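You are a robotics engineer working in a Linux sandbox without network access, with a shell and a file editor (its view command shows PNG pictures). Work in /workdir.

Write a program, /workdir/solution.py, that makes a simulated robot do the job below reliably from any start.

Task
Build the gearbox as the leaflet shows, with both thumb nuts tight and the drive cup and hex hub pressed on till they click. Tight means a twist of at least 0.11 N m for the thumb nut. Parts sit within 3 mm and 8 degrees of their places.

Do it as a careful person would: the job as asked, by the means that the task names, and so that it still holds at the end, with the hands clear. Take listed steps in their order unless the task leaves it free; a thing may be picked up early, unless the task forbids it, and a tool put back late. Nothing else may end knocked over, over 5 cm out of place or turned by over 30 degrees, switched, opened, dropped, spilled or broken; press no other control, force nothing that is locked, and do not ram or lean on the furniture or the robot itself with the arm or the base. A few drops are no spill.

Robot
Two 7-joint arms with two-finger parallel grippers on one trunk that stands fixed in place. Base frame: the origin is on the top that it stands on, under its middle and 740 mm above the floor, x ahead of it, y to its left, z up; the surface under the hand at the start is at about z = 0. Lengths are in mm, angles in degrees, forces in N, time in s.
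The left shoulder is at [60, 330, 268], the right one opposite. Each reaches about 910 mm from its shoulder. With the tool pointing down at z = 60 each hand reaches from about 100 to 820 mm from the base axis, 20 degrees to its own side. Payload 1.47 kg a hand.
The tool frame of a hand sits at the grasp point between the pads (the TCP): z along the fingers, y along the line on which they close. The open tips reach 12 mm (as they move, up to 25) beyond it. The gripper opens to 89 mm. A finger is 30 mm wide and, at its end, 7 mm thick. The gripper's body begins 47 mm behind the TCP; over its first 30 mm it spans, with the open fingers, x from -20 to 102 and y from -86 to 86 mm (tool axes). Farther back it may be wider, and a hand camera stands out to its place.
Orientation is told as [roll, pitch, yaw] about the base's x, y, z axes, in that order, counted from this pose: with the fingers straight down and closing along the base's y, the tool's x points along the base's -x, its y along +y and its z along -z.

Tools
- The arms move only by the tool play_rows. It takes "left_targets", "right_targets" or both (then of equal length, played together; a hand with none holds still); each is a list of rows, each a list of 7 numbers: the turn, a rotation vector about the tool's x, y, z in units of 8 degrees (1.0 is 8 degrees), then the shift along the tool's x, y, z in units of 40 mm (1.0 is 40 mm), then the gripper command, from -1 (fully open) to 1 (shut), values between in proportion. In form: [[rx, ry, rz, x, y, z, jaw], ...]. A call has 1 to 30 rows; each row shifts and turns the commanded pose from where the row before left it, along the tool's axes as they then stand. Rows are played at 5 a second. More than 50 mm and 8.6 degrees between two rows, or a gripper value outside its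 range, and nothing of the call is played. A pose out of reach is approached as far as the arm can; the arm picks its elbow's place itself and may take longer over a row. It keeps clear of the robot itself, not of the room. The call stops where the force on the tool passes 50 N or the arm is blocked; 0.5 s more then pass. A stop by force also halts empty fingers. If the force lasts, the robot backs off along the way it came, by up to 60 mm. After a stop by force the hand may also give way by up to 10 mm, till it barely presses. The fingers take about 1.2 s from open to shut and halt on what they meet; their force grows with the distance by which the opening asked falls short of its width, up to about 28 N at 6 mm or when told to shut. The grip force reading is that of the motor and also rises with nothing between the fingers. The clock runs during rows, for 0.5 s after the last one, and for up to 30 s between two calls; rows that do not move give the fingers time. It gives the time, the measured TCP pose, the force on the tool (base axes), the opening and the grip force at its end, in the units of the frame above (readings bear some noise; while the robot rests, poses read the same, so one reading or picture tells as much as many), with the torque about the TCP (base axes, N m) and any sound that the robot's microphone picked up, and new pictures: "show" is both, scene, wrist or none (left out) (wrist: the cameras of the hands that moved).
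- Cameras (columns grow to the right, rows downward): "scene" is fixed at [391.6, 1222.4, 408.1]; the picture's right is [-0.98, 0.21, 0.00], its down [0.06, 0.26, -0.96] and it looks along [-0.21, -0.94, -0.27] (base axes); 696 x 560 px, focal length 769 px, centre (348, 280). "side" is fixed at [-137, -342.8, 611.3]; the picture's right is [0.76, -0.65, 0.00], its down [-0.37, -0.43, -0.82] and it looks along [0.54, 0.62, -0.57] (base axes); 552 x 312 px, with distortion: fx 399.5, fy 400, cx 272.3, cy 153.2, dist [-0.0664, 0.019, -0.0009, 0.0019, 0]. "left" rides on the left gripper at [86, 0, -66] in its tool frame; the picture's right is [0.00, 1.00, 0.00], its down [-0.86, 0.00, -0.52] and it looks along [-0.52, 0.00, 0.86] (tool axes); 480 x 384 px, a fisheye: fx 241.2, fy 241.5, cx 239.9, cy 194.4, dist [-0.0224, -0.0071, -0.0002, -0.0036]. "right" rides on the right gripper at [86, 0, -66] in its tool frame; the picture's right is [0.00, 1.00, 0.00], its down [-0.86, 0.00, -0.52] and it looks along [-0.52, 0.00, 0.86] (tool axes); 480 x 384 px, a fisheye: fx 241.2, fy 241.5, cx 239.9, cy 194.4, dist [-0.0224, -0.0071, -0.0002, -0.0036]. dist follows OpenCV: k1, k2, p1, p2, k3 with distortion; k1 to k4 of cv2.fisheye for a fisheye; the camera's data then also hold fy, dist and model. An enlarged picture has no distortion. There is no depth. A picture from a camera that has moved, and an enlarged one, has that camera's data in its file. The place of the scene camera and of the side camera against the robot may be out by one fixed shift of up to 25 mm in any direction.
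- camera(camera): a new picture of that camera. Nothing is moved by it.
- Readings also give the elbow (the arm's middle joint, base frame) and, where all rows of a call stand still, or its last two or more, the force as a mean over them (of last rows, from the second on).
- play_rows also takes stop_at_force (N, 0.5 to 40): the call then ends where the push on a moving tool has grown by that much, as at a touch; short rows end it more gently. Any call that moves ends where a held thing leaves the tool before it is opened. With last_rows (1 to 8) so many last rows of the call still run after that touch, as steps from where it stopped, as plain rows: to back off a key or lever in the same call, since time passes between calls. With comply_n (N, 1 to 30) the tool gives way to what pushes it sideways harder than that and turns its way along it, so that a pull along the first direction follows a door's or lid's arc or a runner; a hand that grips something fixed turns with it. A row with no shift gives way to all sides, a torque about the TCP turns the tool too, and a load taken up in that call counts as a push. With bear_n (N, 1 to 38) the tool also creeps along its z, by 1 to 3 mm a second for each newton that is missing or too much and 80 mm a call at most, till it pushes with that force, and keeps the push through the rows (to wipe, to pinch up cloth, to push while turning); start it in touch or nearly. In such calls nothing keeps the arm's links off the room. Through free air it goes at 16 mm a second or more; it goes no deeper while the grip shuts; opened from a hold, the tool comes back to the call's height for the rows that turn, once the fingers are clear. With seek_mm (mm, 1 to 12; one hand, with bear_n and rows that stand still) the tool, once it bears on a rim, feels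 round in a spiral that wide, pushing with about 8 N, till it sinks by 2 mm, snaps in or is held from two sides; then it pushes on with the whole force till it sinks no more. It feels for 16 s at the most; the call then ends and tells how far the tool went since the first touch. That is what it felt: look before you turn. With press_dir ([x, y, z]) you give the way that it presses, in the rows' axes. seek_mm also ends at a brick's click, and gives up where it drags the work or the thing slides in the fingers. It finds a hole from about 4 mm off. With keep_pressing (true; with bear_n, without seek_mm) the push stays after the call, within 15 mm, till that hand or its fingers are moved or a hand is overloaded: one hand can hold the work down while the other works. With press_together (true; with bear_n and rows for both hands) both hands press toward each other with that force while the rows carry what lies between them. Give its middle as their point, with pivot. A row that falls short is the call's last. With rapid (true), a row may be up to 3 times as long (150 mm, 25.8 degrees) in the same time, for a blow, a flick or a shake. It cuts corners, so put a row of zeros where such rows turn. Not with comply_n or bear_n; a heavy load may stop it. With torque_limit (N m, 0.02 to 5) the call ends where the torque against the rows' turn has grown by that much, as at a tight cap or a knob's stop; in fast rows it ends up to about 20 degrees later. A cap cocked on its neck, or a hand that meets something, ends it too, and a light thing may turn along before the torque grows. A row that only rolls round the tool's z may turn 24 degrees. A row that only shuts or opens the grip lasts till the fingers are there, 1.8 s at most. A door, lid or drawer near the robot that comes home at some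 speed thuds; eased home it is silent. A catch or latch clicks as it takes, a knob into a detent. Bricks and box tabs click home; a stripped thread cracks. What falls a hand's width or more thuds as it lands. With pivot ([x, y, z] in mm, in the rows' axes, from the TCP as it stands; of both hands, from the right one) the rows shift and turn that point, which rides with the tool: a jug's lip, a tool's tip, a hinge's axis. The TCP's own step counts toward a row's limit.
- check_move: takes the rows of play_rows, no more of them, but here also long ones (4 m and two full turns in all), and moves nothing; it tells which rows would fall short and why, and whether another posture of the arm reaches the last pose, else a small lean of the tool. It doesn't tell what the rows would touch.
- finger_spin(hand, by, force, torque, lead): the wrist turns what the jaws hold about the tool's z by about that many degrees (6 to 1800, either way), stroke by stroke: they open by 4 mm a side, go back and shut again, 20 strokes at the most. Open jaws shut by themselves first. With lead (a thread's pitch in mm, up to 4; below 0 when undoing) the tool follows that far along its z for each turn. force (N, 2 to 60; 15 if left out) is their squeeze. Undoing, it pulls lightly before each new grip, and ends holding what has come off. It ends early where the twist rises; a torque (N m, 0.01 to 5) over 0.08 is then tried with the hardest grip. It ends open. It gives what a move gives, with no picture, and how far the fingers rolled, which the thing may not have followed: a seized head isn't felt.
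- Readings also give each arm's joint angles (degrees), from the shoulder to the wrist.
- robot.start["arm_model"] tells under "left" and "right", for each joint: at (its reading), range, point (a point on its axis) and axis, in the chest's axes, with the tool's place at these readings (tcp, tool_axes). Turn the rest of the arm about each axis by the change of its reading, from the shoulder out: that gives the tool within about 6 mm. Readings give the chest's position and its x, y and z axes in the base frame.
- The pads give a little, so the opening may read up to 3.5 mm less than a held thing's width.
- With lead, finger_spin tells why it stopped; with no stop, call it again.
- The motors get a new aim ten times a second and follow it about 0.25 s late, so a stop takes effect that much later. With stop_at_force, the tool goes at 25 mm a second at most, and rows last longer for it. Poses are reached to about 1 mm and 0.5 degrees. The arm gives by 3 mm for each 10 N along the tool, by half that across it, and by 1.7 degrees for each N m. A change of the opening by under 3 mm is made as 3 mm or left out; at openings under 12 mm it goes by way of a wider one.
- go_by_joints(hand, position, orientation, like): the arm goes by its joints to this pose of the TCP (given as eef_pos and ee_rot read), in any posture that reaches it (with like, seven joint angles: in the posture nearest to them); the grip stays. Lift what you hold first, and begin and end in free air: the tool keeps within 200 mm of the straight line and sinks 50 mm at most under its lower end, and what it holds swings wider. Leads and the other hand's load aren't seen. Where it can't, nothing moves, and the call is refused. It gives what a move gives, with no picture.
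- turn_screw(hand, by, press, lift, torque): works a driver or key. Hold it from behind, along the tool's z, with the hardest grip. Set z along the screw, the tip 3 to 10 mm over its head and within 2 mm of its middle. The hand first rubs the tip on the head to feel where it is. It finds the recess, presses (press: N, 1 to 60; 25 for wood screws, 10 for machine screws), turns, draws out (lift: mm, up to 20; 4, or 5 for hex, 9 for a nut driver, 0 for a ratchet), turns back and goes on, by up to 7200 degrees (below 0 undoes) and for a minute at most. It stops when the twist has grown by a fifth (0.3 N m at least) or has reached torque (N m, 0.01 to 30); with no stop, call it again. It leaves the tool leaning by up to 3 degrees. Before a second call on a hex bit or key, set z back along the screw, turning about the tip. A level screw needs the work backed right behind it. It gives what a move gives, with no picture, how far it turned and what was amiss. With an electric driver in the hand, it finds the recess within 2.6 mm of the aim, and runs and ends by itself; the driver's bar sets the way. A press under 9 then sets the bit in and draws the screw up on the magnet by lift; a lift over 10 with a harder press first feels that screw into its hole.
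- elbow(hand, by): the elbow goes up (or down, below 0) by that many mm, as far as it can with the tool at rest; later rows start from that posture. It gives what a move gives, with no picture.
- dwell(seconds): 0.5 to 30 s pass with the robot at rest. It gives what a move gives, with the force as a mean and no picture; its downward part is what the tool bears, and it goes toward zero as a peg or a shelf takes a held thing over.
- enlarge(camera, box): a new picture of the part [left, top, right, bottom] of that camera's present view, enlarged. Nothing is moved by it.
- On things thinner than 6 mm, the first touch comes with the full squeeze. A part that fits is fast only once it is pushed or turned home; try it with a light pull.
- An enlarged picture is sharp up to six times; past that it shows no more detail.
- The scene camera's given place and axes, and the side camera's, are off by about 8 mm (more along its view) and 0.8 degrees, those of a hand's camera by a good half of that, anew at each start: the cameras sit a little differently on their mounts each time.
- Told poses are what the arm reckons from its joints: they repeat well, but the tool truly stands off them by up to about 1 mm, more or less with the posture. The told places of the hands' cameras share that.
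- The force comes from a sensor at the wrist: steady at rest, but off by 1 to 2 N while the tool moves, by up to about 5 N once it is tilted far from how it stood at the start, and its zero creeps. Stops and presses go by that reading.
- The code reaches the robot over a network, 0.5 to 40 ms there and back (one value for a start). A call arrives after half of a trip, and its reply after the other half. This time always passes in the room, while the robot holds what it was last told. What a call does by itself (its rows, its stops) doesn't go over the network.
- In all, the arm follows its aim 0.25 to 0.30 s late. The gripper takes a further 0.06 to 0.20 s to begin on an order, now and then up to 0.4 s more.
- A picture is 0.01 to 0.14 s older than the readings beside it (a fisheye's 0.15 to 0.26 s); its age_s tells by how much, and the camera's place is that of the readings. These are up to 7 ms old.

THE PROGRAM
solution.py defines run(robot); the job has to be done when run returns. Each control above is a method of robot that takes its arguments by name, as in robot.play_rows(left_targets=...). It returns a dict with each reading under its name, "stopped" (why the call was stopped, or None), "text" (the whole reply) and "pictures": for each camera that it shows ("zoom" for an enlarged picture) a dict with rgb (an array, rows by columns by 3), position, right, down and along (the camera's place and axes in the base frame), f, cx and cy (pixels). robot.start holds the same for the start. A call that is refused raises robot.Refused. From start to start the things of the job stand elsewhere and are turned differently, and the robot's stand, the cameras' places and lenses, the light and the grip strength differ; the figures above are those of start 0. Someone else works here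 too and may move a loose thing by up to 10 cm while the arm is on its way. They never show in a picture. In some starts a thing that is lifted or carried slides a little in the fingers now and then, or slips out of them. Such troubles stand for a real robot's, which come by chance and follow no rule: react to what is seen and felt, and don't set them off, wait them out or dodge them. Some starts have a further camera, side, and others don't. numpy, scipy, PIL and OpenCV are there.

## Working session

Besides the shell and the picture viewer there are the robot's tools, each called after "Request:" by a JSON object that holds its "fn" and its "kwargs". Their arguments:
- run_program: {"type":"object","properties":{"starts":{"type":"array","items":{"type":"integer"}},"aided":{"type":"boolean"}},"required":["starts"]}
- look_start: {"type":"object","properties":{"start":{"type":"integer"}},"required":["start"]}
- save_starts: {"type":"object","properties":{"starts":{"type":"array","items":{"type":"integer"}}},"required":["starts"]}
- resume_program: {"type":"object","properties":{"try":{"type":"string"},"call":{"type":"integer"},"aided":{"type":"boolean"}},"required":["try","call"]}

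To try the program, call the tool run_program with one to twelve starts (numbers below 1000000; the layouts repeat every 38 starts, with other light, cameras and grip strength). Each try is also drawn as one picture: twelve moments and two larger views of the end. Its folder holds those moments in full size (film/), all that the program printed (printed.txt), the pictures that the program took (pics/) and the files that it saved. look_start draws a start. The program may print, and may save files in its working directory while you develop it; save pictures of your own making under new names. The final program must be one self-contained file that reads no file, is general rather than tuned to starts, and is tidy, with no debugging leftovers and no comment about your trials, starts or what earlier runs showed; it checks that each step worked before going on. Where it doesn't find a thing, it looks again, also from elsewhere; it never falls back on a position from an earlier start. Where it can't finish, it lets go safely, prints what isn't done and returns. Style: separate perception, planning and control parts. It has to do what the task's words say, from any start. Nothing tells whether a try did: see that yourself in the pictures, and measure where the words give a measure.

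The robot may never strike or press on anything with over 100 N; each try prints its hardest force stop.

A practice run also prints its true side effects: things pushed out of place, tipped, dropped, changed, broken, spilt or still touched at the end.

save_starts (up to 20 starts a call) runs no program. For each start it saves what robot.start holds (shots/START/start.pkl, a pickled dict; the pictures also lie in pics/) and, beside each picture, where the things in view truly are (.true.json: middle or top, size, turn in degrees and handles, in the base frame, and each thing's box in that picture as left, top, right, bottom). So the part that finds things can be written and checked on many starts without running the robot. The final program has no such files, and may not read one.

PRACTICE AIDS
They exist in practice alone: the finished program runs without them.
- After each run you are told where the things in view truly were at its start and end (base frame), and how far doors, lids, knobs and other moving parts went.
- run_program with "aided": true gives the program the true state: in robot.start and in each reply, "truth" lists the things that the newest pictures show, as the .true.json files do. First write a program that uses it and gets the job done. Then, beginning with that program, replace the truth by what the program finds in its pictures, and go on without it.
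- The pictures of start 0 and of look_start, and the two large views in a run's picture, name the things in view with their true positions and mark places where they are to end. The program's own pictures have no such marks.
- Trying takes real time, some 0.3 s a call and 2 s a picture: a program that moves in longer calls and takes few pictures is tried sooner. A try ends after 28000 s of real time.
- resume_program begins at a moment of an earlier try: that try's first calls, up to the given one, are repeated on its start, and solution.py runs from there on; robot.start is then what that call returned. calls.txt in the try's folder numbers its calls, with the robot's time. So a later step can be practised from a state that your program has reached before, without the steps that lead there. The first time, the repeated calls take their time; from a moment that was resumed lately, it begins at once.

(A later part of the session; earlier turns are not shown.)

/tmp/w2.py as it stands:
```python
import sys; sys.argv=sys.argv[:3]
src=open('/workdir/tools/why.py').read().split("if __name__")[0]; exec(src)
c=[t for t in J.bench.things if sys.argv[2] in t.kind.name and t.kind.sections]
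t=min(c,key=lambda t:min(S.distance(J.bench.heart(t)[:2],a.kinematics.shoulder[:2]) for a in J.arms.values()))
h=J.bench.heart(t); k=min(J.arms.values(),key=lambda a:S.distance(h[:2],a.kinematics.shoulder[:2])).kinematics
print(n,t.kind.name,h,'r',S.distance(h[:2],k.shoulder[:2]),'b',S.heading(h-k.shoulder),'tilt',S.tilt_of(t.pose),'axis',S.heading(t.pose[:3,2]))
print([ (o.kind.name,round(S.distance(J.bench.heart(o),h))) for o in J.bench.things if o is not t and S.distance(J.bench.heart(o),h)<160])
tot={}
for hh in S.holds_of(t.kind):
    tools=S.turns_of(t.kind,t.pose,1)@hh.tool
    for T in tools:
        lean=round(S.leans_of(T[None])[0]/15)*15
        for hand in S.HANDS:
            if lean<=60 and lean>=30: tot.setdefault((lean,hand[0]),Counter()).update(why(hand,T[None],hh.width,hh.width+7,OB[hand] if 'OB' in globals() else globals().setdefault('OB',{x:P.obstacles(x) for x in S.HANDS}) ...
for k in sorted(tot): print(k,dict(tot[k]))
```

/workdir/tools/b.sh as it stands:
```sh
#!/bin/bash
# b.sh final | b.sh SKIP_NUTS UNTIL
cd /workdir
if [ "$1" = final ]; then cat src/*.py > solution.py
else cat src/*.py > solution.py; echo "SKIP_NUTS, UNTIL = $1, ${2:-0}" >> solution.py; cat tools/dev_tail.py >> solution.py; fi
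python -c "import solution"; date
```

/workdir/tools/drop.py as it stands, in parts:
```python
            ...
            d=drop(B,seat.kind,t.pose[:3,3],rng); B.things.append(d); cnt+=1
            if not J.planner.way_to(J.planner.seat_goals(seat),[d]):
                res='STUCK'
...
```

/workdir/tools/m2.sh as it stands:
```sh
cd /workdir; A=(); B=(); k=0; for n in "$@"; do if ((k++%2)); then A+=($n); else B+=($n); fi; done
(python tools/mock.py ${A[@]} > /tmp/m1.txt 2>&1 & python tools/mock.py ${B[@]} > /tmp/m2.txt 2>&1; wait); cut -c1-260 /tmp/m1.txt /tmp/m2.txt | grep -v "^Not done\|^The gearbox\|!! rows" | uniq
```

```bash
cd /workdir && cat src/50_arm.py src/27_bench.py
```

```text
# ======================================================================================
# Control: the moves of one arm
# ======================================================================================

STILL = np.zeros(6)


@dataclass(eq=False)
class Load:
    """The part in a hand."""
    kind: Kind
    model: Kind
    hold: Hold


class Arm:
    """One arm with its last readings.

    Its aim is the pose that it was last told to take. While it works among things, it knows its way out.
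    """

    def __init__(self, robot, hand):
        self.robot, self.hand = robot, hand
        self.kinematics = Kinematics(robot.start["arm_model"][hand], np.array(robot.start["chest position"]))
        self.load, self.way_out, self.snaps = None, (), 0
        self.read(robot.start)
        self.aim, self.opening = self.tool, self.width
        self.lens = View(robot.camera(camera=hand)["pictures"][hand])
        self.mount = inverse(self.tool) @ self.lens.told

    def read(self, reply):
        self.tool = tool_pose(reply[f"{self.hand}_eef_pos"], reply[f"{self.hand}_ee_rot"])
        self.joints = np.array(reply[f"{self.hand}_joint angles"], float)
        self.width = reply[f"{self.hand}_grip_width"]
        self.twist = reply[f"{self.hand}_ft_torque"][2]
        self.snaps += bool(re.search(r"heard:.*(snap|click)", reply["text"]))

    # ---- its shape ----

    @property
    def eye(self):
        return (self.tool @ self.mount)[:3, 3]

    def balls(self):
        """The hand with its load, in the tool's frame."""
        balls = hand_balls(round(self.width))
        if not self.load:
            return balls
        hull = self.load.model.plain.hull
        points = apply(inverse(self.load.hold.tool), hull[::len(hull) // 90 + 1])
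        return balls + Balls(points, np.ones(len(points)), np.full(len(points), 2.0))

    def body(self):
        return self.kinematics.body(self.joints, self.tool, self.width)

    def shapes(self):
        """The fingers and the load, as shapes with their poses."""
        load = [(self.load.model.plain, self.tool @ inverse(self.load.hold.tool))] if self.load else []
        return fingers(self.tool, self.width) + load

    # ---- calls ----

    def call(self, control, **arguments):
        """Makes one call, and tells whether the force or twist asked for ended it."""
        try:
            reply = control(**arguments)
        except self.robot.Refused as refusal:
            raise Balked(f"a move of the {self.hand} arm was refused: {refusal}",
                         self.hand, self.aim, arguments.get("like")) from None
        self.read(reply)
        stopped = reply["stopped"] or ""
        if self.load and ("left the tool" in stopped or not self.grips(self.load.hold.width)):
            lost, self.load = Lost(f"the {self.load.kind.name} left the fingers", self.tool[:3, 3] * (1, 1, 0)), None
            self.rest()
            self.aim = self.tool
            raise lost
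        if stopped:
            self.aim = self.tool
        if stopped and "asked" not in stopped:
            raise Balked(stopped, self.hand, self.tool)
        return bool(stopped)

    def play(self, steps, openings=None, **options):
        """Plays steps, each a shift and a rotation vector; tells whether a touch ended them."""
        jaws = np.clip(1 - 2 * np.array(openings or [self.opening] * len(steps)) / OPEN, -1, 1)
        rows = np.c_[np.array(steps)[:, 3:] / 8, np.array(steps)[:, :3] / 40, jaws].tolist()
        for first in range(0, len(steps), 30):
            if self.call(self.robot.play_rows, **{f"{self.hand}_targets": rows[first:first + 30]}, **options):
                return True
            self.aim = reduce(np.matmul, map(nudge, steps[first:first + 30]), self.aim)
        return False

    def rest(self):
        self.call(self.robot.dwell, seconds=0.5)

    def grips(self, width):
        return width - 4.5 < self.width < width + 2.5

    def set_fingers(self, opening):
        """Opens the fingers to this width; at 0 they shut on what is between them."""
        if abs(opening - self.opening) > 1:
            self.opening = opening
            self.play([STILL])

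    # ---- moves ----

    def move(self, *tools, step=40.0, settle=False, **options):
        """Goes straight from each of these poses to the next; tells whether a touch ended it."""
        steps = [each for start, goal in itertools.pairwise((self.aim, *tools)) for each in steps_to(start, goal, step)]
        touched = self.play(steps + [STILL] * 2 * settle, **options)
        if not touched and not is_near(self.tool, self.aim, 5, 3):
            self.aim = self.tool
            raise Balked(f"the {self.hand} arm fell short", self.hand, tools[-1])
        return touched

    def follow(self, route):
        """Goes through these postures, and comes to rest at the last."""
        for posture in route:
            if is_near(self.tool, posture.tool, 100, 20) and np.abs(posture.joints - self.joints).max() < 25:
                self.move(posture.tool, step=25)
            else:
                self.swing(posture)
        self.rest()

    def swing(self, posture):
        legs = int(np.abs(posture.joints - self.joints)[:4].max() / 80) + 1
        joints = np.linspace(self.joints, posture.joints, legs + 1)[1:]
        for like, tool in zip(joints, [*self.kinematics.forward(joints)[0][:-1], posture.tool]):
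            self.call(self.robot.go_by_joints, hand=self.hand, position=tool[:3, 3].tolist(),
                      orientation=orientation_of(tool).tolist(), like=like.tolist())
            self.aim = tool

    def enter(self, stop):
        """Comes down to a stop, and tells whether it got near enough."""
        self.way_out = stop.way_out
        touched = self.move(*stop.way_in, step=5, stop_at_force=5)
        return is_near(self.tool, stop.at.tool, 2.5 if touched else 3.6, 2)

    def back_out(self):
        shifts, self.way_out = self.way_out, ()
        if not is_near(self.tool, self.aim, 3, 2):
            self.aim = self.tool
        self.move(*(each @ self.aim for each in shifts), step=20, settle=True)
        if not is_near(self.tool, self.aim, 1.6, 1):
            self.aim = self.tool

    def stroke(self, angle, opening, **options):
        """Turns a nut by this angle and goes back for a new grip; tells whether its twist ended that."""
        forth = rolls(angle, 23.9)
        return self.play(forth + [STILL] + [-step for step in forth] + [STILL],
                         [0] * len(forth) + [opening] * (len(forth) + 1) + [0], **options)

    def bear(self, force):
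        """Pushes along the tool with this force for a moment."""
        self.play([STILL] * 8, bear_n=force)

    def let_up(self):
        """Rises out of a push, after which the aim may lie deeper than the tool got."""
        self.play([np.array([0, 0, -12.0, 0, 0, 0])] * 5 + [STILL] * 2)
        self.aim, self.way_out = self.tool, ()


def steps_to(start, goal, step):
    """Equal steps along the straight way between two poses."""
    motion = six_of(inverse(start) @ goal)
    count = int(max(np.linalg.norm(motion[:3]) / step, np.linalg.norm(motion[3:]) / 7)) + 1
    poses = [nudge(motion * k / count) for k in range(count + 1)]
    return [six_of(inverse(a) @ b) for a, b in itertools.pairwise(poses)]


def rolls(angle, step):
    """Equal steps round the tool's own axis that follow a nut's thread."""
    count = int(abs(angle) / step) + 1
    return [np.array([0, 0, NUT_PITCH / 360, 0, 0, 1]) * angle / count] * count


def is_near(a, b, length, angle):
    apart = six_of(inverse(a) @ b)
    return np.linalg.norm(apart[:3]) < length and np.linalg.norm(apart[3:]) < angle


SURE, CERTAIN = 0.4, 0.56
KIT_LENGTH = 720.0


@dataclass(eq=False)
class Thing:
    """A loose thing on the bench, and how well it matched the picture in which it was found."""
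    kind: Kind
    pose: np.ndarray
    score: float = 1.0


class Bench:
    """What is known of the bench: the loose things, the leaflets, and what is built on the base."""

    def __init__(self):
        self.things, self.ghosts, self.leaflets = [], [], []
        self.built = {}
        self.assembly = BASE
        self.span = None

    @property
    def base(self):
        return next(iter(self.all(BASE)), None)

    def all(self, kind):
        return [thing for thing in self.things if thing.kind is kind]

    def model(self, kind):
        """The kind as it now looks: the base bears what is built on it."""
        return self.assembly if kind is BASE else kind

    def heart(self, thing):
        return apply(thing.pose, self.model(thing.kind).heart)

    def missing(self, kind):
        return kind.count - len(self.all(kind)) - sum(seat.kind is kind for seat in self.built)

    def build(self, seat, height):
        """Notes the height of the foot of the part in this seat, or with None that it is empty."""
        self.built = {other: z for other, z in {**self.built, seat: height}.items() if z is not None}
        stack = self.stack()
        self.assembly = replace(BASE, shape=stack, plain=stack, colour=(COVER if LID in self.built else BASE).colour)

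    def adopt(self, seat):
        """Notes a loose part as built in if it already stands in this seat, and tells whether one does."""
        for thing in self.all(seat.kind):
            found = inverse(self.base.pose @ seat.pose(0)) @ thing.pose
            if np.hypot(*found[:2, 3]) < 2 and seat.home - 8 < found[2, 3] < seat.highest and tilt_of(found) < 6:
                self.things.remove(thing)
                self.build(seat, seat.home)
                return True
        return False

    def stack(self, without=None):
        """The shape of the base with the parts on it; those that can lean or turn are not drawn."""
        left_out = [without] + LOWER_BEARINGS * (LID in self.built)
        return Stack([(BASE.shape, np.zeros(3), True)]
                     + [(seat.kind.plain, seat.pose(z)[:3, 3], seat.kind in (BEARING, COVER))
                        for seat, z in self.built.items() if seat not in left_out])

    def stretch(self):
        """From where to where along the bench the kit is known to lie."""
        ys = [self.heart(thing)[1] for thing in self.things] + list(self.span or ())
        return (min(ys), max(ys)) if ys else None

    def note_span(self):
        self.span = self.stretch()

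    def outlying(self, ys):
        """How far beyond the kit's known stretch these places lie."""
        low, high = self.stretch() or (-np.inf, np.inf)
        return np.maximum(low - ys, ys - high).clip(0)

    def may_hold_kit(self, ys):
        """Which of these places are near enough to the rest of the kit for a part of it to lie there."""
        low, high = self.stretch() or (0, 0)
        return self.outlying(ys) < max(KIT_LENGTH - (high - low), 200)

    def supports(self, kind, eye, point):
        """The heights on which a part that is seen along this line may rest."""
        if kind is BASE or not kind.sections:
            return [0.0]
        heights, floor = {0.0, RACK_SHOULDER * (kind is BEARING)}, 0.0
        for thing in self.things:
            if not thing.kind.round and thing.kind is not kind and tilt_of(thing.pose) < 5:
                for solid in self.model(thing.kind).plain.solids:
                    inset = solid.inset(apply(inverse(thing.pose), on_ray(eye, point, solid.top + 5)))
                    if solid.radius > 5.5 and inset > -6:
                        heights.add(solid.top)
                        floor = max(floor, solid.top * (inset > 10))
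        heights = {height for height in heights if height >= floor}
        for seat in SEATS if self.base else ():
            place = (self.base.pose @ seat.pose())[:3, 3]
            if seat.kind is kind and distance(on_ray(eye, point, seat.home + kind.heart[2]), place) < 12 + kind.heart[2]:
                heights.add(seat.home)
        return sorted(heights, reverse=True)

    def misfit(self, kind, where):
        """How far a part at this pose would stick into something else, or float above everything."""
        points = apply(where, kind.flesh)
        return abs(np.max([-points[:, 2]] + [self.model(thing.kind).plain.depth(apply(inverse(thing.pose), points))
                                             for thing in self.things if thing.kind is not kind]))

    def note(self, thing):
        """Notes a thing that was seen, unless it is known. Where one proved false, it takes a better match."""
        def are_there(things):
            return sum(other.kind is thing.kind and distance(self.heart(other), self.heart(thing)) < thing.kind.shape.size
                       for other in things)

        built = [Thing(seat.kind, self.base.pose @ seat.pose(z)) for seat, z in self.built.items() if self.base]
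        needed = min(SURE + 0.06 * are_there(self.ghosts), CERTAIN)
        if self.missing(thing.kind) and not are_there(self.things + built) and thing.score > needed:
            self.things.append(thing)

    def forget(self, thing):
        self.things.remove(thing)
        self.ghosts.append(thing)

    def near(self, thing, kinds):
        """The other things of these kinds that stand close to a thing."""
        hull = apply(thing.pose, thing.kind.plain.hull)
        return [other for other in self.things if other.kind in kinds and other is not thing
                and Obstacle(other.kind.plain, other.pose).gap(hull, np.inf).min() < 25]

    def loose(self, without=None):
        return [Obstacle(self.model(thing.kind).plain, thing.pose, 0.0 if thing.kind is BASE else 1.0)
                for thing in self.things if thing is not without]

    def furniture(self):
        return [Obstacle(LEAFLET, leaflet, 6.0) for leaflet in self.leaflets] + TRUNK

    def unknown(self):
        """The room that the hands keep out of, since no picture has shown it to be empty."""
        far = 1500.0
        low, high = self.span or ((self.heart(self.base)[1] + way * 60 for way in (-1, 1)) if self.base else (0, 0))
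        blocks = [((-far, high + 110, 0), (far, far, 145)), ((-far, -far, 0), (far, low - 160, 145)),
                  ((-far, -far, 0), (far, min(-455, low - 450), far)), ((735, -far, 0), (far, far, far))]
        if not self.span:
            blocks.append(((-far, -far, 0), (far, far, 70 if self.base else 145)))
        if not self.leaflets:
            blocks.append(((425, -far, 0), (far, far, 280)))
        return [Obstacle(Block(*corners)) for corners in blocks]
```

```bash
cd /workdir && cat src/30_eyes.py
```

```text
RESTING = Doubt((4, 4, 0.7), (1, 1, 6))
UNMOVED = Doubt((1.5, 1.5, 0.5), (0.4, 0.4, 2))
ROUGH = Doubt((5, 5, 4), (1.5, 1.5, 6))
ASKEW = Doubt((5, 5, 5), (10, 10, 10))


def in_the_way(obstacles, eye, points):
    """For each point, whether any of these obstacles stands between it and the eye."""
    along = np.linspace(45, np.linalg.norm(points - eye, axis=1) - 10, 80, axis=1)
    samples = eye + unit(points - eye)[:, None] * along[..., None]
    return np.any([(obstacle.gap(samples, 3) < 3).any(axis=1) for obstacle in obstacles], axis=0)


def guesses_along(kind, eye, point, support, attitudes):
    """Poses in which a part rests at this height, with its heart on the line from the eye to a point."""
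    guesses = []
    for tilt, yaw in attitudes:
        resting = kind.resting(tilt, yaw, support * UP)
        heart = apply(resting, kind.heart)
        guesses.append(pose(on_ray(eye, point, heart[2]) - heart) @ resting)
    return guesses


def same_spin(kind, found, guess):
    """The found pose, of a round part turned about its axis to be most like the guess."""
    if not kind.round:
        return found
    return pose(found[:3, 3], turn_onto(guess[:3, 2], found[:3, 2]) @ guess[:3, :3])


def likeliest(kind, seen, guess, eye):
    """The pose of a part in the fingers, from where it is seen and where it was gripped.

    A picture tells the distance of a small part poorly, and a part slides down rather than aside.
    """
    middle = apply(guess, kind.shape.middle)
    offset, ray = apply(seen, kind.shape.middle) - middle, unit(middle - eye)
    slide = (0.3 + np.linalg.norm(offset) / 10) ** 2 * np.eye(3) + 3.0 ** 2 * np.outer(UP, UP)
    blur = 0.3 ** 2 * np.eye(3) + 1.5 ** 2 * np.outer(ray, ray)
    return pose(slide @ np.linalg.solve(slide + blur, offset) - offset) @ seen


def camera_correction(sightings):
    """How a camera sits off its told place, from views of one thing that stands level on the bench.

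    Each sighting is the told pose of the camera, and the thing's pose in the camera's frame.
    """
    seen = sightings[0][0] @ sightings[0][1]
    level = shift(*seen[:2, 3]) @ turn("z", heading(seen[:3, 0]))

    def misses(x):
        thing = level @ nudge(x[6:])
        return np.concatenate(
            [six_of(inverse(thing) @ told @ nudge(x[:6]) @ local) / (0.3, 0.3, 0.7, 0.9, 0.9, 0.2)
             for told, local in sightings] + [x / (4, 4, 7, 0.25, 0.25, 0.3, 99, 99, 0.4, 0.1, 0.1, 99)])

    best = least_squares(misses, np.zeros(12))
    return nudge(best.x[:6]), level @ nudge(best.x[6:]), float(np.abs(best.fun).max())


class Matcher:
    """Fits a kind of part to one view, in which it has to show at least this share of its colour."""

    def __init__(self, bench, view, kind, blockers, calibrated, colour):
        self.bench, self.view, self.kind, self.blockers = bench, view, kind, blockers
        self.calibrated, self.colour = calibrated, colour
        self.model, self.doubt = bench.model(kind), RESTING if calibrated else ROUGH

    def weighed(self, fit):
        """The fit, marked down if a small part cannot rest there or does not show its colour there."""
        if not self.kind.round:
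            return fit
        off_colour = fit.score < CERTAIN and colour_share(self.view, self.kind, fit.pose) < self.colour
        misfit = np.clip(self.bench.misfit(self.kind, fit.pose) - 1, 0, 5)
        return Fit(fit.pose, fit.score / (1 + off_colour) - 0.02 * misfit)

    def near(self, guesses, reach, doubt):
        return self.weighed(recognise(self.view, self.model, guesses, reach, doubt, self.blockers))

    def on(self, supports, point, reach, attitudes, doubt):
        """The best fit of the part at one of these heights, with one of these tilts and yaws."""
        return best_of([self.near(guesses_along(self.model, self.view.eye, point, support, attitudes), reach, doubt)
                        for support in supports])

    def resting(self, point, reach, attitudes):
        if not self.calibrated and len(attitudes) < 10:
            return self.on((-7.0, 0.0, 7.0), point, reach, attitudes, self.doubt)
        return self.on(self.bench.supports(self.kind, self.view.eye, point), point, reach, attitudes, self.doubt)

    def resting_like(self, where, reach, offs=(0,)):
        """The best fit at rest that is much like this pose, give or take these turns."""
        tilt = min(self.model.rests, key=lambda rest: abs(rest - tilt_of(where)))
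        yaw = heading(where[:3, 2 if self.model.round else 0])
        attitudes = [(tilt, yaw + off) for off in (offs if tilt % 180 or not self.model.round else (0,))]
        return self.resting(apply(where, self.model.heart), reach, attitudes)

    def askew(self, point, reach):
        attitudes = list(itertools.product(range(12, 180 if self.kind.round else 40, 15), range(0, 360, 18)))
        return self.on(self.bench.supports(self.kind, self.view.eye, point)[:2], point, reach, attitudes, ASKEW)

    def settled(self, resting, *askew):
        """A fit at rest, unless one that is free to lean and to lie higher is clearly better."""
        best = best_of([resting, *askew])
        if best.score < 0.5 * SURE:
            return resting
        free = fit_shape(self.view, self.model.shape, best.pose, ASKEW, self.blockers, self.model.round)
        free = best_of([self.weighed(free), *askew])
        if free.score > resting.score + 0.04:
            resting = best_of([resting, self.resting_like(free.pose, 1.5)])
        return free if free.score > resting.score + 0.08 else resting


class Eyes:
    """The cameras on the hands. What they see is noted on the bench."""

    def __init__(self, robot, arms, bench):
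        self.robot, self.arms, self.bench = robot, arms, bench
        self.corrections = {}

    def view(self, hand, picture):
        return View(picture, self.corrections.get(hand, np.eye(4)))

    def wide(self, hand):
        return self.view(hand, self.robot.camera(camera=hand)["pictures"][hand])

    def close(self, hand, point, radius):
        """An enlarged view of what lies within this radius of a point."""
        arm = self.arms[hand]
        local = apply(inverse(arm.tool @ arm.mount @ self.corrections.get(hand, np.eye(4))), point)
        middle, half = arm.lens.pixels(local), arm.lens.focal[0] * radius / np.linalg.norm(local)
        if not arm.lens.inside(middle, -half / 2):
            raise Failed(f"the {hand} camera does not look that way")
        box = np.clip([middle - half, middle + half], 0, (arm.lens.width, arm.lens.height))
        return self.view(hand, self.robot.enlarge(camera=hand, box=box.ravel().tolist())["pictures"]["zoom"])

    def blockers(self, view, point, radius, but=None):
        """The fingers, and the known things that may hide part of what lies round this point."""
        shapes = [each for arm in self.arms.values() for each in arm.shapes()]
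        shapes += [(self.bench.model(thing.kind).plain, thing.pose) for thing in self.bench.things if thing is not but]
        way = unit(point - view.eye)
        return [(shape, where) for shape, where in shapes
                if np.linalg.norm(np.cross(apply(where, shape.middle) - view.eye, way)) < shape.size + radius]

    def matcher(self, hand, view, kind, blockers, colour):
        return Matcher(self.bench, view, kind, blockers, hand in self.corrections, colour)

    # ---- finding things ----

    def find_leaflets(self, hand):
        view = self.wide(hand)
        for leaflet in Chart(view).leaflets():
            same = [distance(leaflet[:3, 3], other[:3, 3]) < LEAFLET_WIDTH / 2 for other in self.bench.leaflets]
            if not any(same):
                self.bench.leaflets.append(leaflet)
            elif abs(leaflet[1, 3] - view.eye[1]) < 290:
                self.bench.leaflets[same.index(True)] = leaflet

    def search(self, hand, kinds, askew=False, least=SURE):
        """Looks from where the hand stands for what is missing of these kinds, and matches at least so well."""
        chart = Chart(self.wide(hand))
        for kind in kinds:
            doubtful = []
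            for spot in self.open_spots(chart, kind)[:self.bench.missing(kind) + 3]:
                if self.bench.missing(kind):
                    alike = [other for other in KINDS if other.colour is kind.colour and self.bench.missing(other)]
                    thing = self.identify(hand, alike, on_ray(chart.eye, spot, 10.0), askew)
                    (self.bench.note if thing.score > CERTAIN else doubtful.append)(thing)
            for thing in sorted(doubtful, key=lambda thing: -thing.score):
                if thing.score > least and self.bench.outlying(self.bench.heart(thing)[1]) < 130:
                    self.bench.note(thing)

    def open_spots(self, chart, kind):
        """The chart's spots for this kind that are not accounted for by anything known."""
        spots = chart.spots(self.bench.model(kind)) if self.bench.missing(kind) else np.empty((0, 3))
        spots = spots[self.bench.may_hold_kit(spots[:, 1])]
        known = [Obstacle(thing.kind.plain, thing.pose, -2.0) for thing in self.bench.things
                 if thing.kind.round or thing.kind.colour is kind.colour]
        known += [Obstacle(kind.plain, self.bench.base.pose @ seat.pose(z)) for seat, z in self.bench.built.items()
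                  if seat.kind is kind and self.bench.base]
        robot = [each for arm in self.arms.values() for each in (arm.body(), arm.kinematics.stand)]
        spots = spots[:60]
        return spots[~in_the_way(known + robot + self.bench.furniture(), chart.eye, spots)] if len(spots) else spots

    def identify(self, hand, kinds, point, askew):
        """The thing of one of these kinds that best matches what shows near a point."""
        size = max(self.bench.model(kind).shape.size for kind in kinds)
        reach = 9 + size / 4 + 9 * (hand not in self.corrections)
        radius = max(62, 1.15 * size + reach)
        view = self.close(hand, point, radius)
        blockers = self.blockers(view, point, radius)
        things = []
        for kind in kinds:
            match = self.matcher(hand, view, kind, blockers, 0.4)
            fit = match.resting(point, reach, orientations(match.model, match.model.rests))
            if fit.score > 0.7 * SURE:
                fit = best_of([fit, match.near([fit.pose], reach / 2, match.doubt)])
            fit = match.settled(fit, *([match.askew(point, reach)] if askew and fit.score < SURE else []))
            things.append(Thing(kind, fit.pose, fit.score))
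        return best_of(things)

    # ---- measuring known things ----

    def measure(self, hand, thing):
        """Gives a close view of a known thing, and the best fit near its noted pose."""
        model, heart = self.bench.model(thing.kind), self.bench.heart(thing)
        radius = max(50, model.shape.size + 15)
        view = self.close(hand, heart, radius)
        blockers = self.blockers(view, heart, radius, thing)
        match = self.matcher(hand, view, thing.kind, blockers, 0.05 if thing.score > CERTAIN else 0.4)
        fit = match.resting_like(thing.pose, 16 if thing.kind is BASE else 12, (0, -5, 5))
        if thing.kind is BASE and match.calibrated:
            level = model.resting(0, heading(thing.pose[:3, 0]), heart * (1, 1, 0))
            unmoved = fit_shape(view, model.shape, level, UNMOVED, blockers)
            fit = unmoved if unmoved.score > fit.score - 0.02 else fit
        leans = min(abs(rest - tilt_of(thing.pose)) for rest in model.rests) > 4
        return view, match.settled(fit, *([match.near([thing.pose], 12, ASKEW)] if leans or fit.score < SURE else []))

    def confirm(self, hand, thing):
        """Notes where a known thing now stands, and tells whether it shows near its noted pose."""
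        _, fit = self.measure(hand, thing)
        moved = distance(apply(fit.pose, self.bench.model(thing.kind).heart), self.bench.heart(thing))
        if fit.score > SURE and moved > 7:
            thing.pose = fit.pose
            _, fit = self.measure(hand, thing)
        if fit.score > SURE:
            thing.pose, thing.score = fit.pose, max(thing.score, fit.score)
        return fit.score > SURE

    def check(self, hand, thing):
        """Makes sure where a known thing stands. If it has gone, looks round for it."""
        if not self.confirm(hand, thing):
            self.bench.forget(thing)
            self.search(hand, [thing.kind])
            raise Lost(f"the {thing.kind.name} is not where it was", self.bench.heart(thing))

    def check_rack(self, hand, rack):
        """Notes where a rack now stands, if it shows anywhere."""
        if not self.confirm(hand, rack):
            self.bench.things.remove(rack)
            self.search(hand, [rack.kind])
            if self.bench.missing(rack.kind):
                self.bench.things.append(rack)

    def check_load(self, hand):
        """Gives the pose in which the part lies in the fingers, or None if it does not show there."""
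        arm = self.arms[hand]
        model, hold = arm.load.model, arm.load.hold
        guess = arm.tool @ inverse(hold.tool)
        view = self.close(hand, apply(guess, model.shape.middle), max(42, model.shape.size + 10))
        blockers = fingers(arm.tool, hold.width)
        pads = arm.tool @ shift(z=tip_reach(hold.width) - 6)
        across = arm.tool[:3, 1]
        upward = unit(np.cross(across, apply(guess, model.shape.middle) - view.eye))
        doubt = Doubt((1.5, 1, 1.5), (0.7, 3, 0.7), np.column_stack([upward, across, np.cross(upward, across)]))
        fits = []
        for swings, slides in (((0,), (0,)), (range(-36, 37, 6), (0, 6)), (range(-72, 73, 8), (3, 12))):
            if best_of(fits + [Fit(guess, 0.0)]).score < CERTAIN:
                fits += [recognise(view, model, [shift(z=-slide) @ pads @ turn("y", swing) @ inverse(pads) @ guess
                                                 for swing in swings], 4 + 2 * (len(swings) > 1), doubt, blockers)
                         for slide in slides]
        fit = fits[0] if fits[0].score > best_of(fits).score - 0.04 else best_of(fits)
        return likeliest(model, same_spin(model, fit.pose, guess), guess, view.eye) if fit.score > SURE else None

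    def seated_height(self, hand, seat):
        """The height at which the part that is noted in this seat stands there, or None if it doesn't."""
        base, noted = self.bench.base, self.bench.built[seat]
        guess = base.pose @ seat.pose(noted)
        middle = apply(guess, seat.kind.shape.middle)
        view = self.close(hand, middle, max(45, seat.kind.shape.size + 12))
        blockers = self.blockers(view, middle, 20, base) + [(self.bench.stack(without=seat), base.pose)]
        across = unit(np.cross(middle - view.eye, UP))
        sliding = Doubt((3, 0.6, 0.3), (3, 1.5, 1.5), np.column_stack([UP, across, np.cross(UP, across)]))
        fit = recognise(view, seat.kind, [guess], 7, sliding, blockers)
        found = inverse(base.pose) @ fit.pose
        centred = np.hypot(*(apply(found, seat.kind.heart) - apply(seat.pose(), seat.kind.heart))[:2]) < 2.0
        return found[2, 3] if fit.score > 0.8 * SURE and centred and tilt_of(found) < 6 else None

    # ---- the cameras' own places ----

    def sight_base(self, hand):
        """One sighting of the base: the view, the fitted pose, and what may hide a part of it."""
        view, fit = self.measure(hand, self.bench.base)
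        return (view, fit.pose, self.blockers(view, fit.pose[:3, 3], 80, self.bench.base)) if fit.score > SURE else None

    def calibrate(self, hand, sightings):
        """Works out how the camera sits on its mount, and where the base stands."""
        views, poses, blockers = zip(*sightings)
        for _ in range(3):
            fits = [recognise(view, self.bench.assembly, [guess], 3, ROUGH, hiding)
                    for view, guess, hiding in zip(views, poses, blockers)]
            correction, base, miss = camera_correction([(view.told, inverse(view.pose) @ fit.pose)
                                                        for view, fit in zip(views, fits)])
            poses = [base] * len(views)
            for view in views:
                view.pose = view.told @ correction
        if miss > 5:
            raise Lost("the views of the base do not agree", base[:3, 3])
        self.corrections[hand], self.bench.base.pose = correction, base
```

```bash
cd /workdir && sed -n 316,338p src/40_plan.py && cat tools/mock.py && cat tools/dev_tail.py
```

```text
    def leaves(self, hand, hold, goals, without=None):
        return self.stops(hand, goals @ hold.tool, hold.width, max(hold.width + 7, 16), self.obstacles(hand, without))

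    def nearest(self, stops):
        """The best of these stops, counting the way there."""
        return min(stops, default=None, key=lambda stop: stop.cost + effort(self.arms[stop.hand].joints, stop.above.joints))

    def transfer(self, thing, goals, hands):
        """The best way to take a thing such that the same hand can leave it at one of these poses."""
        options, enough = [], np.inf
        for least, hold in ranked_holds(self.bench.model(thing.kind), turns_of(thing.kind, thing.pose), goals):
            if least > enough:
                break
            for hand in hands:
                takes = self.takes(hand, thing, hold)
                leaves = self.leaves(hand, hold, goals, thing) if takes else []
                for take in takes if leaves else ():
                    onward = min(leave.cost + effort(take.above.joints, leave.above.joints) for leave in leaves)
                    cost = hold.cost + take.cost + effort(self.arms[hand].joints, take.above.joints) + onward
                    options.append(Transfer(thing, hold, take, cost))
                    enough = min(enough, max(least + 0.3, cost - 3.0))
        return cheapest(options)

"""Offline check of the planner: a kinematic robot and all-knowing eyes."""
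import sys,time; sys.path.insert(0,'/workdir/tools')
from vis import *; from lay import *
S=load(); np.set_printoptions(suppress=True,precision=1,linewidth=200)
N={'gearbox base':S.BASE,'gearbox cover':S.COVER,'input gear':S.INPUT,'cluster gear':S.CLUSTER,'output gear':S.OUTPUT,'thumb nut':S.NUT,'drive cup':S.CUP,'hex hub':S.HUB,'skate bearing':S.BEARING,'bearing rack':S.BEARING_RACK,'gear rack':S.GEAR_RACK}
def truth(s):
    T=layout(s); out=[]; L=[]
    for t in T:
        k=N.get(t['name'])
        if t['name']=='leaflet': L.append(S.shift(t['centre'][0]-96,t['centre'][1])@S.turn('xz',(90,t['yaw']+90)))
        if not k: continue
        yaw=t['yaw']
        if 5<t['tilt']<60: yaw=np.random.uniform(0,360)
        tilt=min(k.rests,key=lambda r:abs(r-t['tilt']))
        P=k.resting(tilt,yaw,(0,0,t['foot_top_z'][0])); m=S.apply(P,k.shape.middle)
        out.append(S.Thing(k,S.shift(*(np.array(t['centre'][:2])-m[:2]))@P))
    B=[t for t in out if t.kind is S.BEARING]
    if not any(t.kind is S.BEARING_RACK for t in out) and len(B)==6:
        y=[t['yaw'] for t in T if t['name']=='skate bearing'][0]; out.append(S.Thing(S.BEARING_RACK,S.shift(*np.mean([b.pose[:2,3] for b in B],0))@S.turn('z',y)))
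    if not L:
        ys=[t.pose[1,3] for t in out]; y=(min(ys)+max(ys))/2; x=max(525,0)
        for dy in (0,60,-60,130,-130):
            P=S.shift(x,y+dy)@S.turn('xz',(90,0))
            if min(S.Obstacle(S.LEAFLET,P).gap(S.apply(t.pose,t.kind.shape.hull),999).min() for t in out)>15: break
        L=[P]
    return out,L
class Robot:
    class Refused(Exception): pass
    def __init__(s,n):
        s.start=start(n); s.K={h:S.Kinematics(s.start['arm_model'][h],np.array(s.start['chest position'])) for h in S.HANDS}
        s.q={h:np.array(s.start[h+'_joint angles']) for h in S.HANDS}; s.T={h:S.tool_pose(s.start[h+'_eef_pos'],s.start[h+'_ee_rot']) for h in S.HANDS}
        s.w={h:88.8 for h in S.HANDS}; s.want={h:0 for h in S.HANDS}; s.n=0; s.tw=0; s.swings=0
    def reply(s):
        r={'stopped':None,'text':'heard: snap'}; s.n+=1
        for h in S.HANDS: r.update({h+'_eef_pos':s.T[h][:3,3].copy(),h+'_ee_rot':S.orientation_of(s.T[h]),h+'_joint angles':s.q[h].copy(),h+'_grip_width':s.w[h],h+'_ft_torque':[0,0,0]})
        return r
    def camera(s,camera): return s.start
    def dwell(s,seconds): return s.reply()
    def go_by_joints(s,hand,position,orientation,like):
        s.T[hand]=S.tool_pose(position,orientation); s.q[hand]=np.array(like); s.swings+=1; return s.reply()
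    def play_rows(s,left_targets=None,right_targets=None,**k):
        h='left' if left_targets else 'right'
        for r in left_targets or right_targets:
            assert np.linalg.norm(r[3:6])*40<=50 and (np.linalg.norm(r[:3])*8<=8.6 or abs(r[2])*8<=24 and abs(r[0])+abs(r[1])<1e-6),r
            s.T[h]=s.T[h]@S.nudge(np.r_[np.array(r[3:6])*40,np.array(r[:3])*8]); s.w[h]=max((1-r[6])*44.4,s.want[h] if r[6]==1 else 0)
        q,ok=s.K[h].solve(s.T[h][None],s.q[h][None]); s.q[h]=q[0]
        if not ok[0]: print('   !! rows end out of range',h,q[0])
        return s.reply()
def make(n,things=None,verbose=False):
    R=Robot(n); J=S.Job(R); W,L=truth(n); log=[]
    if things: things(W)
    E=J.eyes; B=J.bench
    def search(hand,kinds,askew=False,least=0):
        for t in list(W):
            if t.kind in kinds and B.missing(t.kind): B.things.append(t); W.remove(t)
    E.search=search; E.find_leaflets=lambda h:B.leaflets.__setitem__(slice(None),L)
    E.check=E.check_rack=lambda h,t:None; E.sight_base=lambda h:1; E.calibrate=lambda h,s:E.corrections.__setitem__(h,np.eye(4))
    E.check_load=lambda h:J.arms[h].tool@S.inverse(J.arms[h].load.hold.tool)
    E.seated_height=lambda h,seat:{S.NUT:43,S.CUP:44.6,S.HUB:44.6}.get(seat.kind,seat.home)
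    c=J.close_on
    def close_on(stop,width,what):
        R.want[stop.hand]=width; log.append(f"{what.split()[-1][:4]}:{stop.hand[0]}{S.leans_of(stop.at.tool[None])[0]:.0f}"); c(stop,width,what); R.want[stop.hand]=0; R.w[stop.hand]=width; R.want[stop.hand]=width
    J.close_on=close_on
    lo=J.lower
    def lower(arm,seat,stop,a): log[-1]+=f">{S.leans_of(stop.at.tool[None])[0]:.0f}"; return lo(arm,seat,stop,a)
    J.lower=lower
    sd=J.set_down
    def set_down(arm,goals=S.NO_POSES): sd(arm,goals); log[-1]+=f">REST{S.tilt_of(B.things[-1].pose):.0f}"
    J.set_down=set_down
    def run_down(stop,arc): log.append(f'arc{arc:.0f}'); J.arms[stop.hand].move(stop.at.tool)
    J.run_down=run_down; J.steps=[(n,(lambda s=s:s() or True) if n.startswith('press') else s) for n,s in J.steps]
    return R,J,W,log
if __name__=='__main__':
    for n in map(int,sys.argv[1:] or range(38)):
        np.random.seed(n); R,J,W,log=make(n); t=time.time()
        miss=[k.name for k in S.KINDS if sum(w.kind is k for w in W)<k.count and k.sections]
        if miss: print(n,'truth lacks',miss); continue
        J.run(); print(n,f'{time.time()-t:.0f}s calls {R.n} swings {R.swings}',' '.join(l for l in log if not l.endswith('0>0') or len(l.split(':')[1])>4),flush=True)


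# ---------------- development harness (not part of the final program) ----------------
import os, pickle, time, traceback
np.set_printoptions(suppress=True, precision=1, linewidth=200)
DEV = {"n": 0, "t0": time.time(), "k": 0}
def log(*a):
    DEV["f"].write(f"[{DEV['n']:4d} {time.time()-DEV['t0']:5.0f}s] " + " ".join(map(str, a)) + "\n"); DEV["f"].flush()
def ps(P):
    return f"{P[:3,3]} t{tilt_of(P):.1f} h{heading(P[:3,2 if tilt_of(P)>10 else 0]):.1f}"
class Spy:
    def __init__(s, robot): s.r = robot; s.Refused = robot.Refused; s.start = robot.start; s.truth = None
    def __getattr__(s, name):
        f = getattr(s.r, name)
        def g(**k):
            DEV["n"] += 1
            t = time.time()
            try: r = f(**k)
            except s.Refused as e:
                log("REFUSED", name, {a: b for a, b in k.items() if "targets" not in a}, e); raise
            if r.get("truth"): DEV["truth"] = r["truth"]
            if name in ("camera", "enlarge"):
                p = next(iter(r["pictures"].values())); DEV["pic"] = p
                return r
            h = k.get("hand") or ("left" if "left_targets" in k else "right" if "right_targets" in k else DEV.get("h", "left")); DEV["h"] = h
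            rows = k.get(h + "_targets", [])
            opt = {a: (round(b, 2) if isinstance(b, float) else b) for a, b in k.items() if "targets" not in a and a not in ("hand", "like", "position", "orientation", "seconds")}
            extra = re.findall(r"heard:[^\n]*|[^\n]*(?:short|reach)[^\n]*", r["text"])
            if name != "dwell" or DEV.get("turning"):
                log("   ", name[:5], h[0], len(rows) or "", opt or "", np.array(r[h + "_eef_pos"]), np.array(r[h + "_ee_rot"]), "w", r[h + "_grip_width"], "F", np.array(r[h + "_force"]), "Tz", r[h + "_ft_torque"][2], f"{time.time()-t:.0f}s", (r["stopped"] or "")[:90].replace("the force on the tool changed by as much as was asked", "FORCE"), extra or "", *(["|", np.array(r[other_hand(h) + "_eef_pos"]), r[other_hand(h) + "_grip_width"], "J", np.round(r[h + "_joint angles"]).astype(int)] if DEV.get("turning") else []))
            return r
        return g
def save(tag, view, items, blockers=()):
    os.makedirs("ov", exist_ok=True)
    DEV["k"] += 1
    im = np.clip(view.rgb * 1.2, 0, 255).astype(np.uint8)
    for shape, P in items:
        try:
            _, px, _ = drawn_edges(view, shape, inverse(view.pose) @ P, blockers, 2)
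            for p in px: cv2.circle(im, tuple(int(round(x * 16)) for x in p), 10, (255, 0, 255), -1, cv2.LINE_AA, 4)
        except Exception as e: pass
    name = f"ov/{DEV['n']:04d}_{tag.replace(' ', '_')}"
    cv2.imwrite(name + ".jpg", im[..., ::-1], [1, 88])
def keep(tag, **more):
    os.makedirs("pk", exist_ok=True)
    p = dict(DEV["pic"]); p["rgb"] = cv2.imencode(".png", np.asarray(p["rgb"], np.uint8))[1]
    J = DEV["job"]; B = J.bench
    pickle.dump(dict(pic=p, corr=J.eyes.corrections, things=[(t.kind.name, t.pose) for t in B.things], built={s.name: z for s, z in B.built.items()}, leaflets=B.leaflets, span=B.span,
                     arms={h: dict(tool=a.tool, joints=a.joints, width=a.width, load=a.load and (a.load.kind.name, a.load.hold.tool, a.load.hold.width)) for h, a in J.arms.items()}, truth=DEV.get("truth"), **more),
                open(f"pk/{DEV['n']:04d}_{tag.replace(' ', '_')}.pkl", "wb"))
def wrap_(cls, name, after=None, before=None):
    f = getattr(cls, name)
    def g(self, *a, **k):
        if before: before(self, *a, **k)
        t = time.process_time()
        r = f(self, *a, **k)
        DEV["cpu"] = time.process_time() - t
        if after: after(self, r, *a, **k)
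        return r
    setattr(cls, name, g)
def a_close(s, v, hand, point, radius): DEV["view"] = v
def a_wide(s, v, hand): save("wide_" + hand, v, []); keep("wide", hand=hand)
def a_identify(s, thing, hand, kinds, point, askew):
    fit = thing; kind = thing.kind; P = thing.pose
    log("identify", kind.name, hand[0], point[:2], f"{fit.score:.2f}", ps(P) if thing.score > SURE else "-", f"cpu {DEV['cpu']:.0f}")
    save(f"id_{kind.name}_{fit.score:.2f}", DEV["view"], [(s.bench.model(kind).shape, P)]); keep("id", hand=hand, kind=kind.name, point=point)
def b_measure(s, hand, thing): DEV["was"] = thing.pose.copy()
def a_measure(s, r, hand, thing):
    v, fit = r
    log("measure", thing.kind.name, hand[0], f"{fit.score:.2f}", ps(fit.pose), "moved", fit.pose[:3, 3] - DEV["was"][:3, 3])
    save(f"me_{thing.kind.name}_{fit.score:.2f}", v, [(s.bench.model(thing.kind).shape, fit.pose)], s.blockers(v, s.bench.heart(thing), 60, thing)); keep("me", hand=hand, kind=thing.kind.name, was=DEV["was"])
def a_load(s, P, hand):
    DEV["fit"] = best_of(DEV["fits"])
    arm = s.arms[hand]; G = arm.tool @ inverse(arm.load.hold.tool); m = arm.load.model
    log("load", arm.load.kind.name, f"{DEV['fit'].score:.2f}", *([None] if P is None else ["raw/used", *[apply(inverse(arm.tool), apply(Q, m.shape.middle)) - apply(inverse(arm.tool), apply(G, m.shape.middle)) for Q in (DEV["fit"].pose, P)], round(angle_between(P[:3, 2], G[:3, 2]), 1)]))
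    save(f"lo_{arm.load.kind.name}_{DEV['fit'].score:.2f}", DEV["view"], [(m.shape, DEV["fit"].pose)], fingers(arm.tool, arm.load.hold.width)); keep("lo", hand=hand)
def a_seated(s, z, hand, seat):
    fit = best_of(DEV["fits"]); f = inverse(s.bench.base.pose) @ fit.pose
    log("seated", seat.name, z and round(z, 2), f"{fit.score:.2f}", f[:3, 3] - (seat.x, 0, 0), f"t{tilt_of(f):.1f}")
    save(f"se_{seat.kind.name}_{fit.score:.2f}", DEV["view"], [(seat.kind.shape, fit.pose)], [(s.bench.stack(without=seat), s.bench.base.pose)]); keep("se", hand=hand, seat=seat.name)
_recognise = recognise
def recognise(*a, **k):
    DEV["fit"] = _recognise(*a, **k); DEV.setdefault("fits", []).append(DEV["fit"]); return DEV["fit"]
_cc = camera_correction
def camera_correction(s):
    r = _cc(s); log("calibration", np.round(six_of(r[0]), 2).tolist(), ps(r[1]), f"miss {r[2]:.1f}"); return r
wrap_(Eyes, "close", a_close); wrap_(Eyes, "wide", a_wide); wrap_(Eyes, "identify", a_identify, lambda s, *a: DEV.__setitem__("fits", [])); wrap_(Eyes, "measure", a_measure, b_measure)
wrap_(Eyes, "check_load", a_load, lambda s, *a: DEV.__setitem__("fits", [])); wrap_(Eyes, "seated_height", a_seated, lambda s, *a: DEV.__setitem__("fits", []))
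wrap_(Eyes, "find_leaflets", lambda s, r, h: log("leaflets", [l[:2, 3] for l in s.bench.leaflets]))
wrap_(Job, "attempt", lambda s, r, name, step: log("DONE" if r else "GIVEN UP", name), lambda s, name, step: log("STEP", name))
wrap_(Job, "close_on", None, lambda s, stop, w, what: log("close_on", what, stop.hand, stop.at.tool[:3, 3], f"lean {leans_of(stop.at.tool[None])[0]:.0f} cost {stop.cost:.1f}"))
wrap_(Job, "lower", lambda s, r, arm, seat, stop, asides: log("lower", seat.name, r, f"foot {(arm.tool @ inverse(arm.load.hold.tool))[2,3]:.1f}"))
def print(*a):
    log("PRINT", *a); DEV.setdefault("printed", []).append(" ".join(map(str, a)))
    if sum(p.startswith("tighten") for p in DEV["printed"]) >= 3: raise RuntimeError("dev abort")
_run_down = Job.run_down
def run_down(s, stop, arc):
    if SKIP_NUTS:
        s.close_on(stop, NUT_WIDTH, "the thumb nut"); s.arms[stop.hand].play(rolls(20, 20)); return
    DEV["turning"] = 1; _run_down(s, stop, arc); DEV["turning"] = 0
Job.run_down = run_down
def run(robot):
    import builtins
    DEV["f"] = open("log.txt", "w")
    try:
        J = DEV["job"] = Job.__new__(Job); J.__init__(Spy(robot))
        if SKIP_NUTS:
            t = Job.tighten
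            J.steps = [(n, (lambda s=s: s() or True) if n.startswith("tighten") else s) for n, s in J.steps if SKIP_NUTS == 1 or not n.startswith("tighten")]
        if UNTIL: J.steps = J.steps[:UNTIL]
        J.run()
    except Exception:
        log(traceback.format_exc()); builtins.print(traceback.format_exc()[-300:])
    P = DEV.get("printed", [])
    builtins.print(f"{time.time()-DEV['t0']:.0f}s {DEV['n']} calls; {len(P)-1} troubles;", *(p[:110] for p in P[-2:]))
```

```bash
cd /workdir && sed -i 's/way_to(J.planner.seat_goals(seat),\[d\])/way_to(J.planner.seat_goals(seat),[d],J.planner.hands)/g' tools/drop.py && grep -n "way_to" tools/*.py /tmp/w2.py; tools/b.sh final; time bash tools/m2.sh $(seq 0 37)
```

```text
tools/drop.py:29:            if not J.planner.way_to(J.planner.seat_goals(seat),[d],J.planner.hands):
tools/drop.py:34:                        P=o.pose; o.pose=push@P; ok=J.planner.way_to(J.planner.seat_goals(seat),[d],J.planner.hands); o.pose=P
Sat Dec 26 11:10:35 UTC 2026
1 18s calls 294 swings 81 gear:l8>30 cove:l15>15 gear:r35 arc216 gear:r50 arc216 cup:r0>REST90 cup:r60>30 hub:r28>60
3 23s calls 317 swings 90 bear:r30>30 bear:l30>30 gear:l15>15 gear:l30>30 gear:r35 arc228 gear:l60 arc264 bear:l30>30 bear:l30>30 bear:l30>30 cup:r45>REST90 cup:r45>45 hub:l28>60
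5 13s calls 292 swings 77 base:r0>REST0 gear:r30>30 gear:r35 arc228 gear:l35 arc264 cup:l45>45 hub:r28>60
7 14s calls 261 swings 63 gear:r30>30 nut:r15>15 gear:l35 arc252 nut:r30>30 gear:r60 arc264 cup:l30>60 hub:r28>60
9 10s calls 289 swings 84 nut:r30>30 gear:r50 arc252 gear:l35 arc192 cup:r30>60 hub:r28>60
11 18s calls 284 swings 74 nut:r30>30 gear:r35 arc240 gear:l60 arc264 cup:l0>REST90 cup:l45>45 hub:r28>60
13 16s calls 297 swings 81 base:l30>REST0 bear:l30>30 bear:l30>30 gear:l35 arc240 gear:l35 arc204 cup:r30>60 hub:l28>60
15 8s calls 253 swings 60 gear:l35 arc264 gear:r35 arc204 cup:r30>60 hub:r43>45
17 22s calls 278 swings 69 bear:l30>30 bear:r30>30 gear:r15>15 gear:r15>15 nut:r30>30 gear:l50 arc264 nut:r15>15 gear:l50 arc264 bear:r30>30 cup:r30>60 hub:r2>REST88 hub:r28>60
19 9s calls 287 swings 81 gear:r30>30 gear:l35 arc192 gear:r35 arc192 cup:r30>60 hub:l28>60
21 10s calls 265 swings 66 gear:r15>15 nut:r30>30 gear:l35 arc156 gear:l60 arc264 cup:r30>60 hub:r43>45
23 20s calls 303 swings 70 base:l0>REST0 bear:l30>30 bear:l30>30 cove:l15>15 gear:l35 arc240 gear:l35 arc240 bear:l30>30 bear:l30>30 bear:l30>30 cup:l0>REST90 cup:l60>30 hub:l43>45
25 11s calls 294 swings 81 bear:l30>30 gear:r50 arc264 gear:l60 arc264 bear:l30>30 bear:l30>30 cup:l30>60 hub:l28>60
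27 14s calls 312 swings 89 base:l0>REST0 gear:r15>15 gear:l35 arc180 nut:r15>15 gear:l35 arc264 cup:l30>60 hub:r28>60
29 17s calls 311 swings 87 base:l30>REST0 bear:l30>30 gear:r35 arc264 gear:r35 arc156 cup:l45>45 hub:r28>60
31 16s calls 273 swings 67 bear:l30>30 gear:l30>30 gear:r35 arc264 gear:l60 arc264 bear:l30>30 bear:l30>30 cup:l30>60 hub:r58>30
33 18s calls 266 swings 62 bear:l30>30 gear:l15>15 gear:l30>30 gear:r35 arc252 nut:l15>15 gear:l35 arc132 cup:r30>60 hub:r28>60
35 18s calls 294 swings 74 gear:r8>30 gear:l35 arc168 gear:l35 arc264 bear:l30>30 bear:l30>30 bear:l30>30 cup:l0>REST90 cup:l60>30 hub:l43>45
37 16s calls 330 swings 98 base:r0>REST0 gear:l50 arc264 nut:l15>15 gear:r60 arc264 bear:l30>30 bear:l30>30 bear:l30>30 cup:r30>60 hub:l28>60
0 16s calls 269 swings 62 bear:l30>30 bear:l30>30 nut:l15>15 gear:r35 arc216 gear:l35 arc180 bear:l30>30 cup:l45>45 hub:l43>45
2 14s calls 325 swings 95 base:r0>REST0 gear:l35 arc156 nut:r30>30 gear:l35 arc264 cup:l45>45 hub:r28>60
4 22s calls 290 swings 73 gear:r26>0 gear:r30>30 gear:l35 arc156 gear:l35 arc264 bear:l30>30 bear:l30>30 bear:l30>30 cup:l30>REST90 cup:l30>60 hub:l28>60
6 14s calls 274 swings 69 gear:r35 arc180 gear:l35 arc216 cup:r30>60 hub:r30>REST88 hub:l43>45
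8 12s calls 281 swings 74 gear:r30>30 gear:r35 arc180 gear:r35 arc144 bear:r30>30 cup:r30>60 hub:r28>60
10 24s calls 301 swings 81 bear:r30>30 bear:l30>30 bear:l30>30 nut:l15>15 gear:r35 arc156 gear:r60 arc264 bear:l30>30 bear:l30>30 bear:l30>30 cup:r30>REST90 cup:r30>60 hub:r28>60
12 21s calls 304 swings 82 base:l0>REST0 gear:r50 arc216 gear:r35 arc216 cup:r30>REST90 cup:r45>45 hub:r28>60
14 9s calls 280 swings 76 gear:r60 arc264 gear:l35 arc204 cup:l30>60 hub:r28>60
16 26s calls 313 swings 86 base:l0>REST0 bear:l30>30 bear:l30>30 gear:l15>15 gear:l30>30 gear:l35 arc240 gear:l60 arc252 bear:l30>30 cup:l30>REST90 cup:l45>45 hub:l28>60
18 23s calls 323 swings 87 base:l0>REST0 bear:l30>30 gear:l30>30 gear:l35 arc132 gear:l35 arc204 cup:l0>REST90 cup:l45>45 hub:l30>REST88 hub:l43>45
20 16s calls 309 swings 82 base:l0>REST0 gear:r15>15 gear:l35 arc264 gear:r50 arc228 cup:l30>60 hub:l45>REST88 hub:r28>60
22 23s calls 295 swings 78 base:l15>REST0 nut:l15>15 gear:l35 arc264 gear:r50 arc228 cup:l45>45 hub:l28>60
24 16s calls 251 swings 54 bear:l30>30 bear:l30>30 gear:l15>15 gear:l15>15 gear:l35 arc240 gear:r60 arc264 cup:r30>60 hub:l28>60
fit the hex hub: the hex hub was hemmed in
26 28s calls 289 swings 72 gear:r15>15 gear:l50 arc264 gear:r50 arc228 cup:r30>60 hub:r45>REST88 hub:r43>45
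28 14s calls 280 swings 74 bear:l30>30 cove:r15>15 gear:r50 arc264 gear:r35 arc264 bear:l30>30 bear:l30>30 cup:l30>60 hub:r28>60
30 13s calls 280 swings 76 gear:r35 arc144 gear:r60 arc264 bear:l30>30 bear:l30>30 bear:l30>30 cup:r30>60 hub:r43>45
32 14s calls 288 swings 79 bear:l30>30 gear:r35 arc240 nut:l60>60 gear:l35 arc156 bear:l30>30 bear:l30>30 cup:r30>60 hub:r58>30
34 10s calls 254 swings 59 gear:r35 arc180 nut:r15>15 gear:l60 arc120 cup:r30>60 hub:r28>60
36 11s calls 274 swings 74 gear:r30>30 gear:r60 arc168 gear:r35 arc204 cup:r30>60 hub:r28>60
real	5m26.873s
user	10m14.805s
sys	0m1.301s
```

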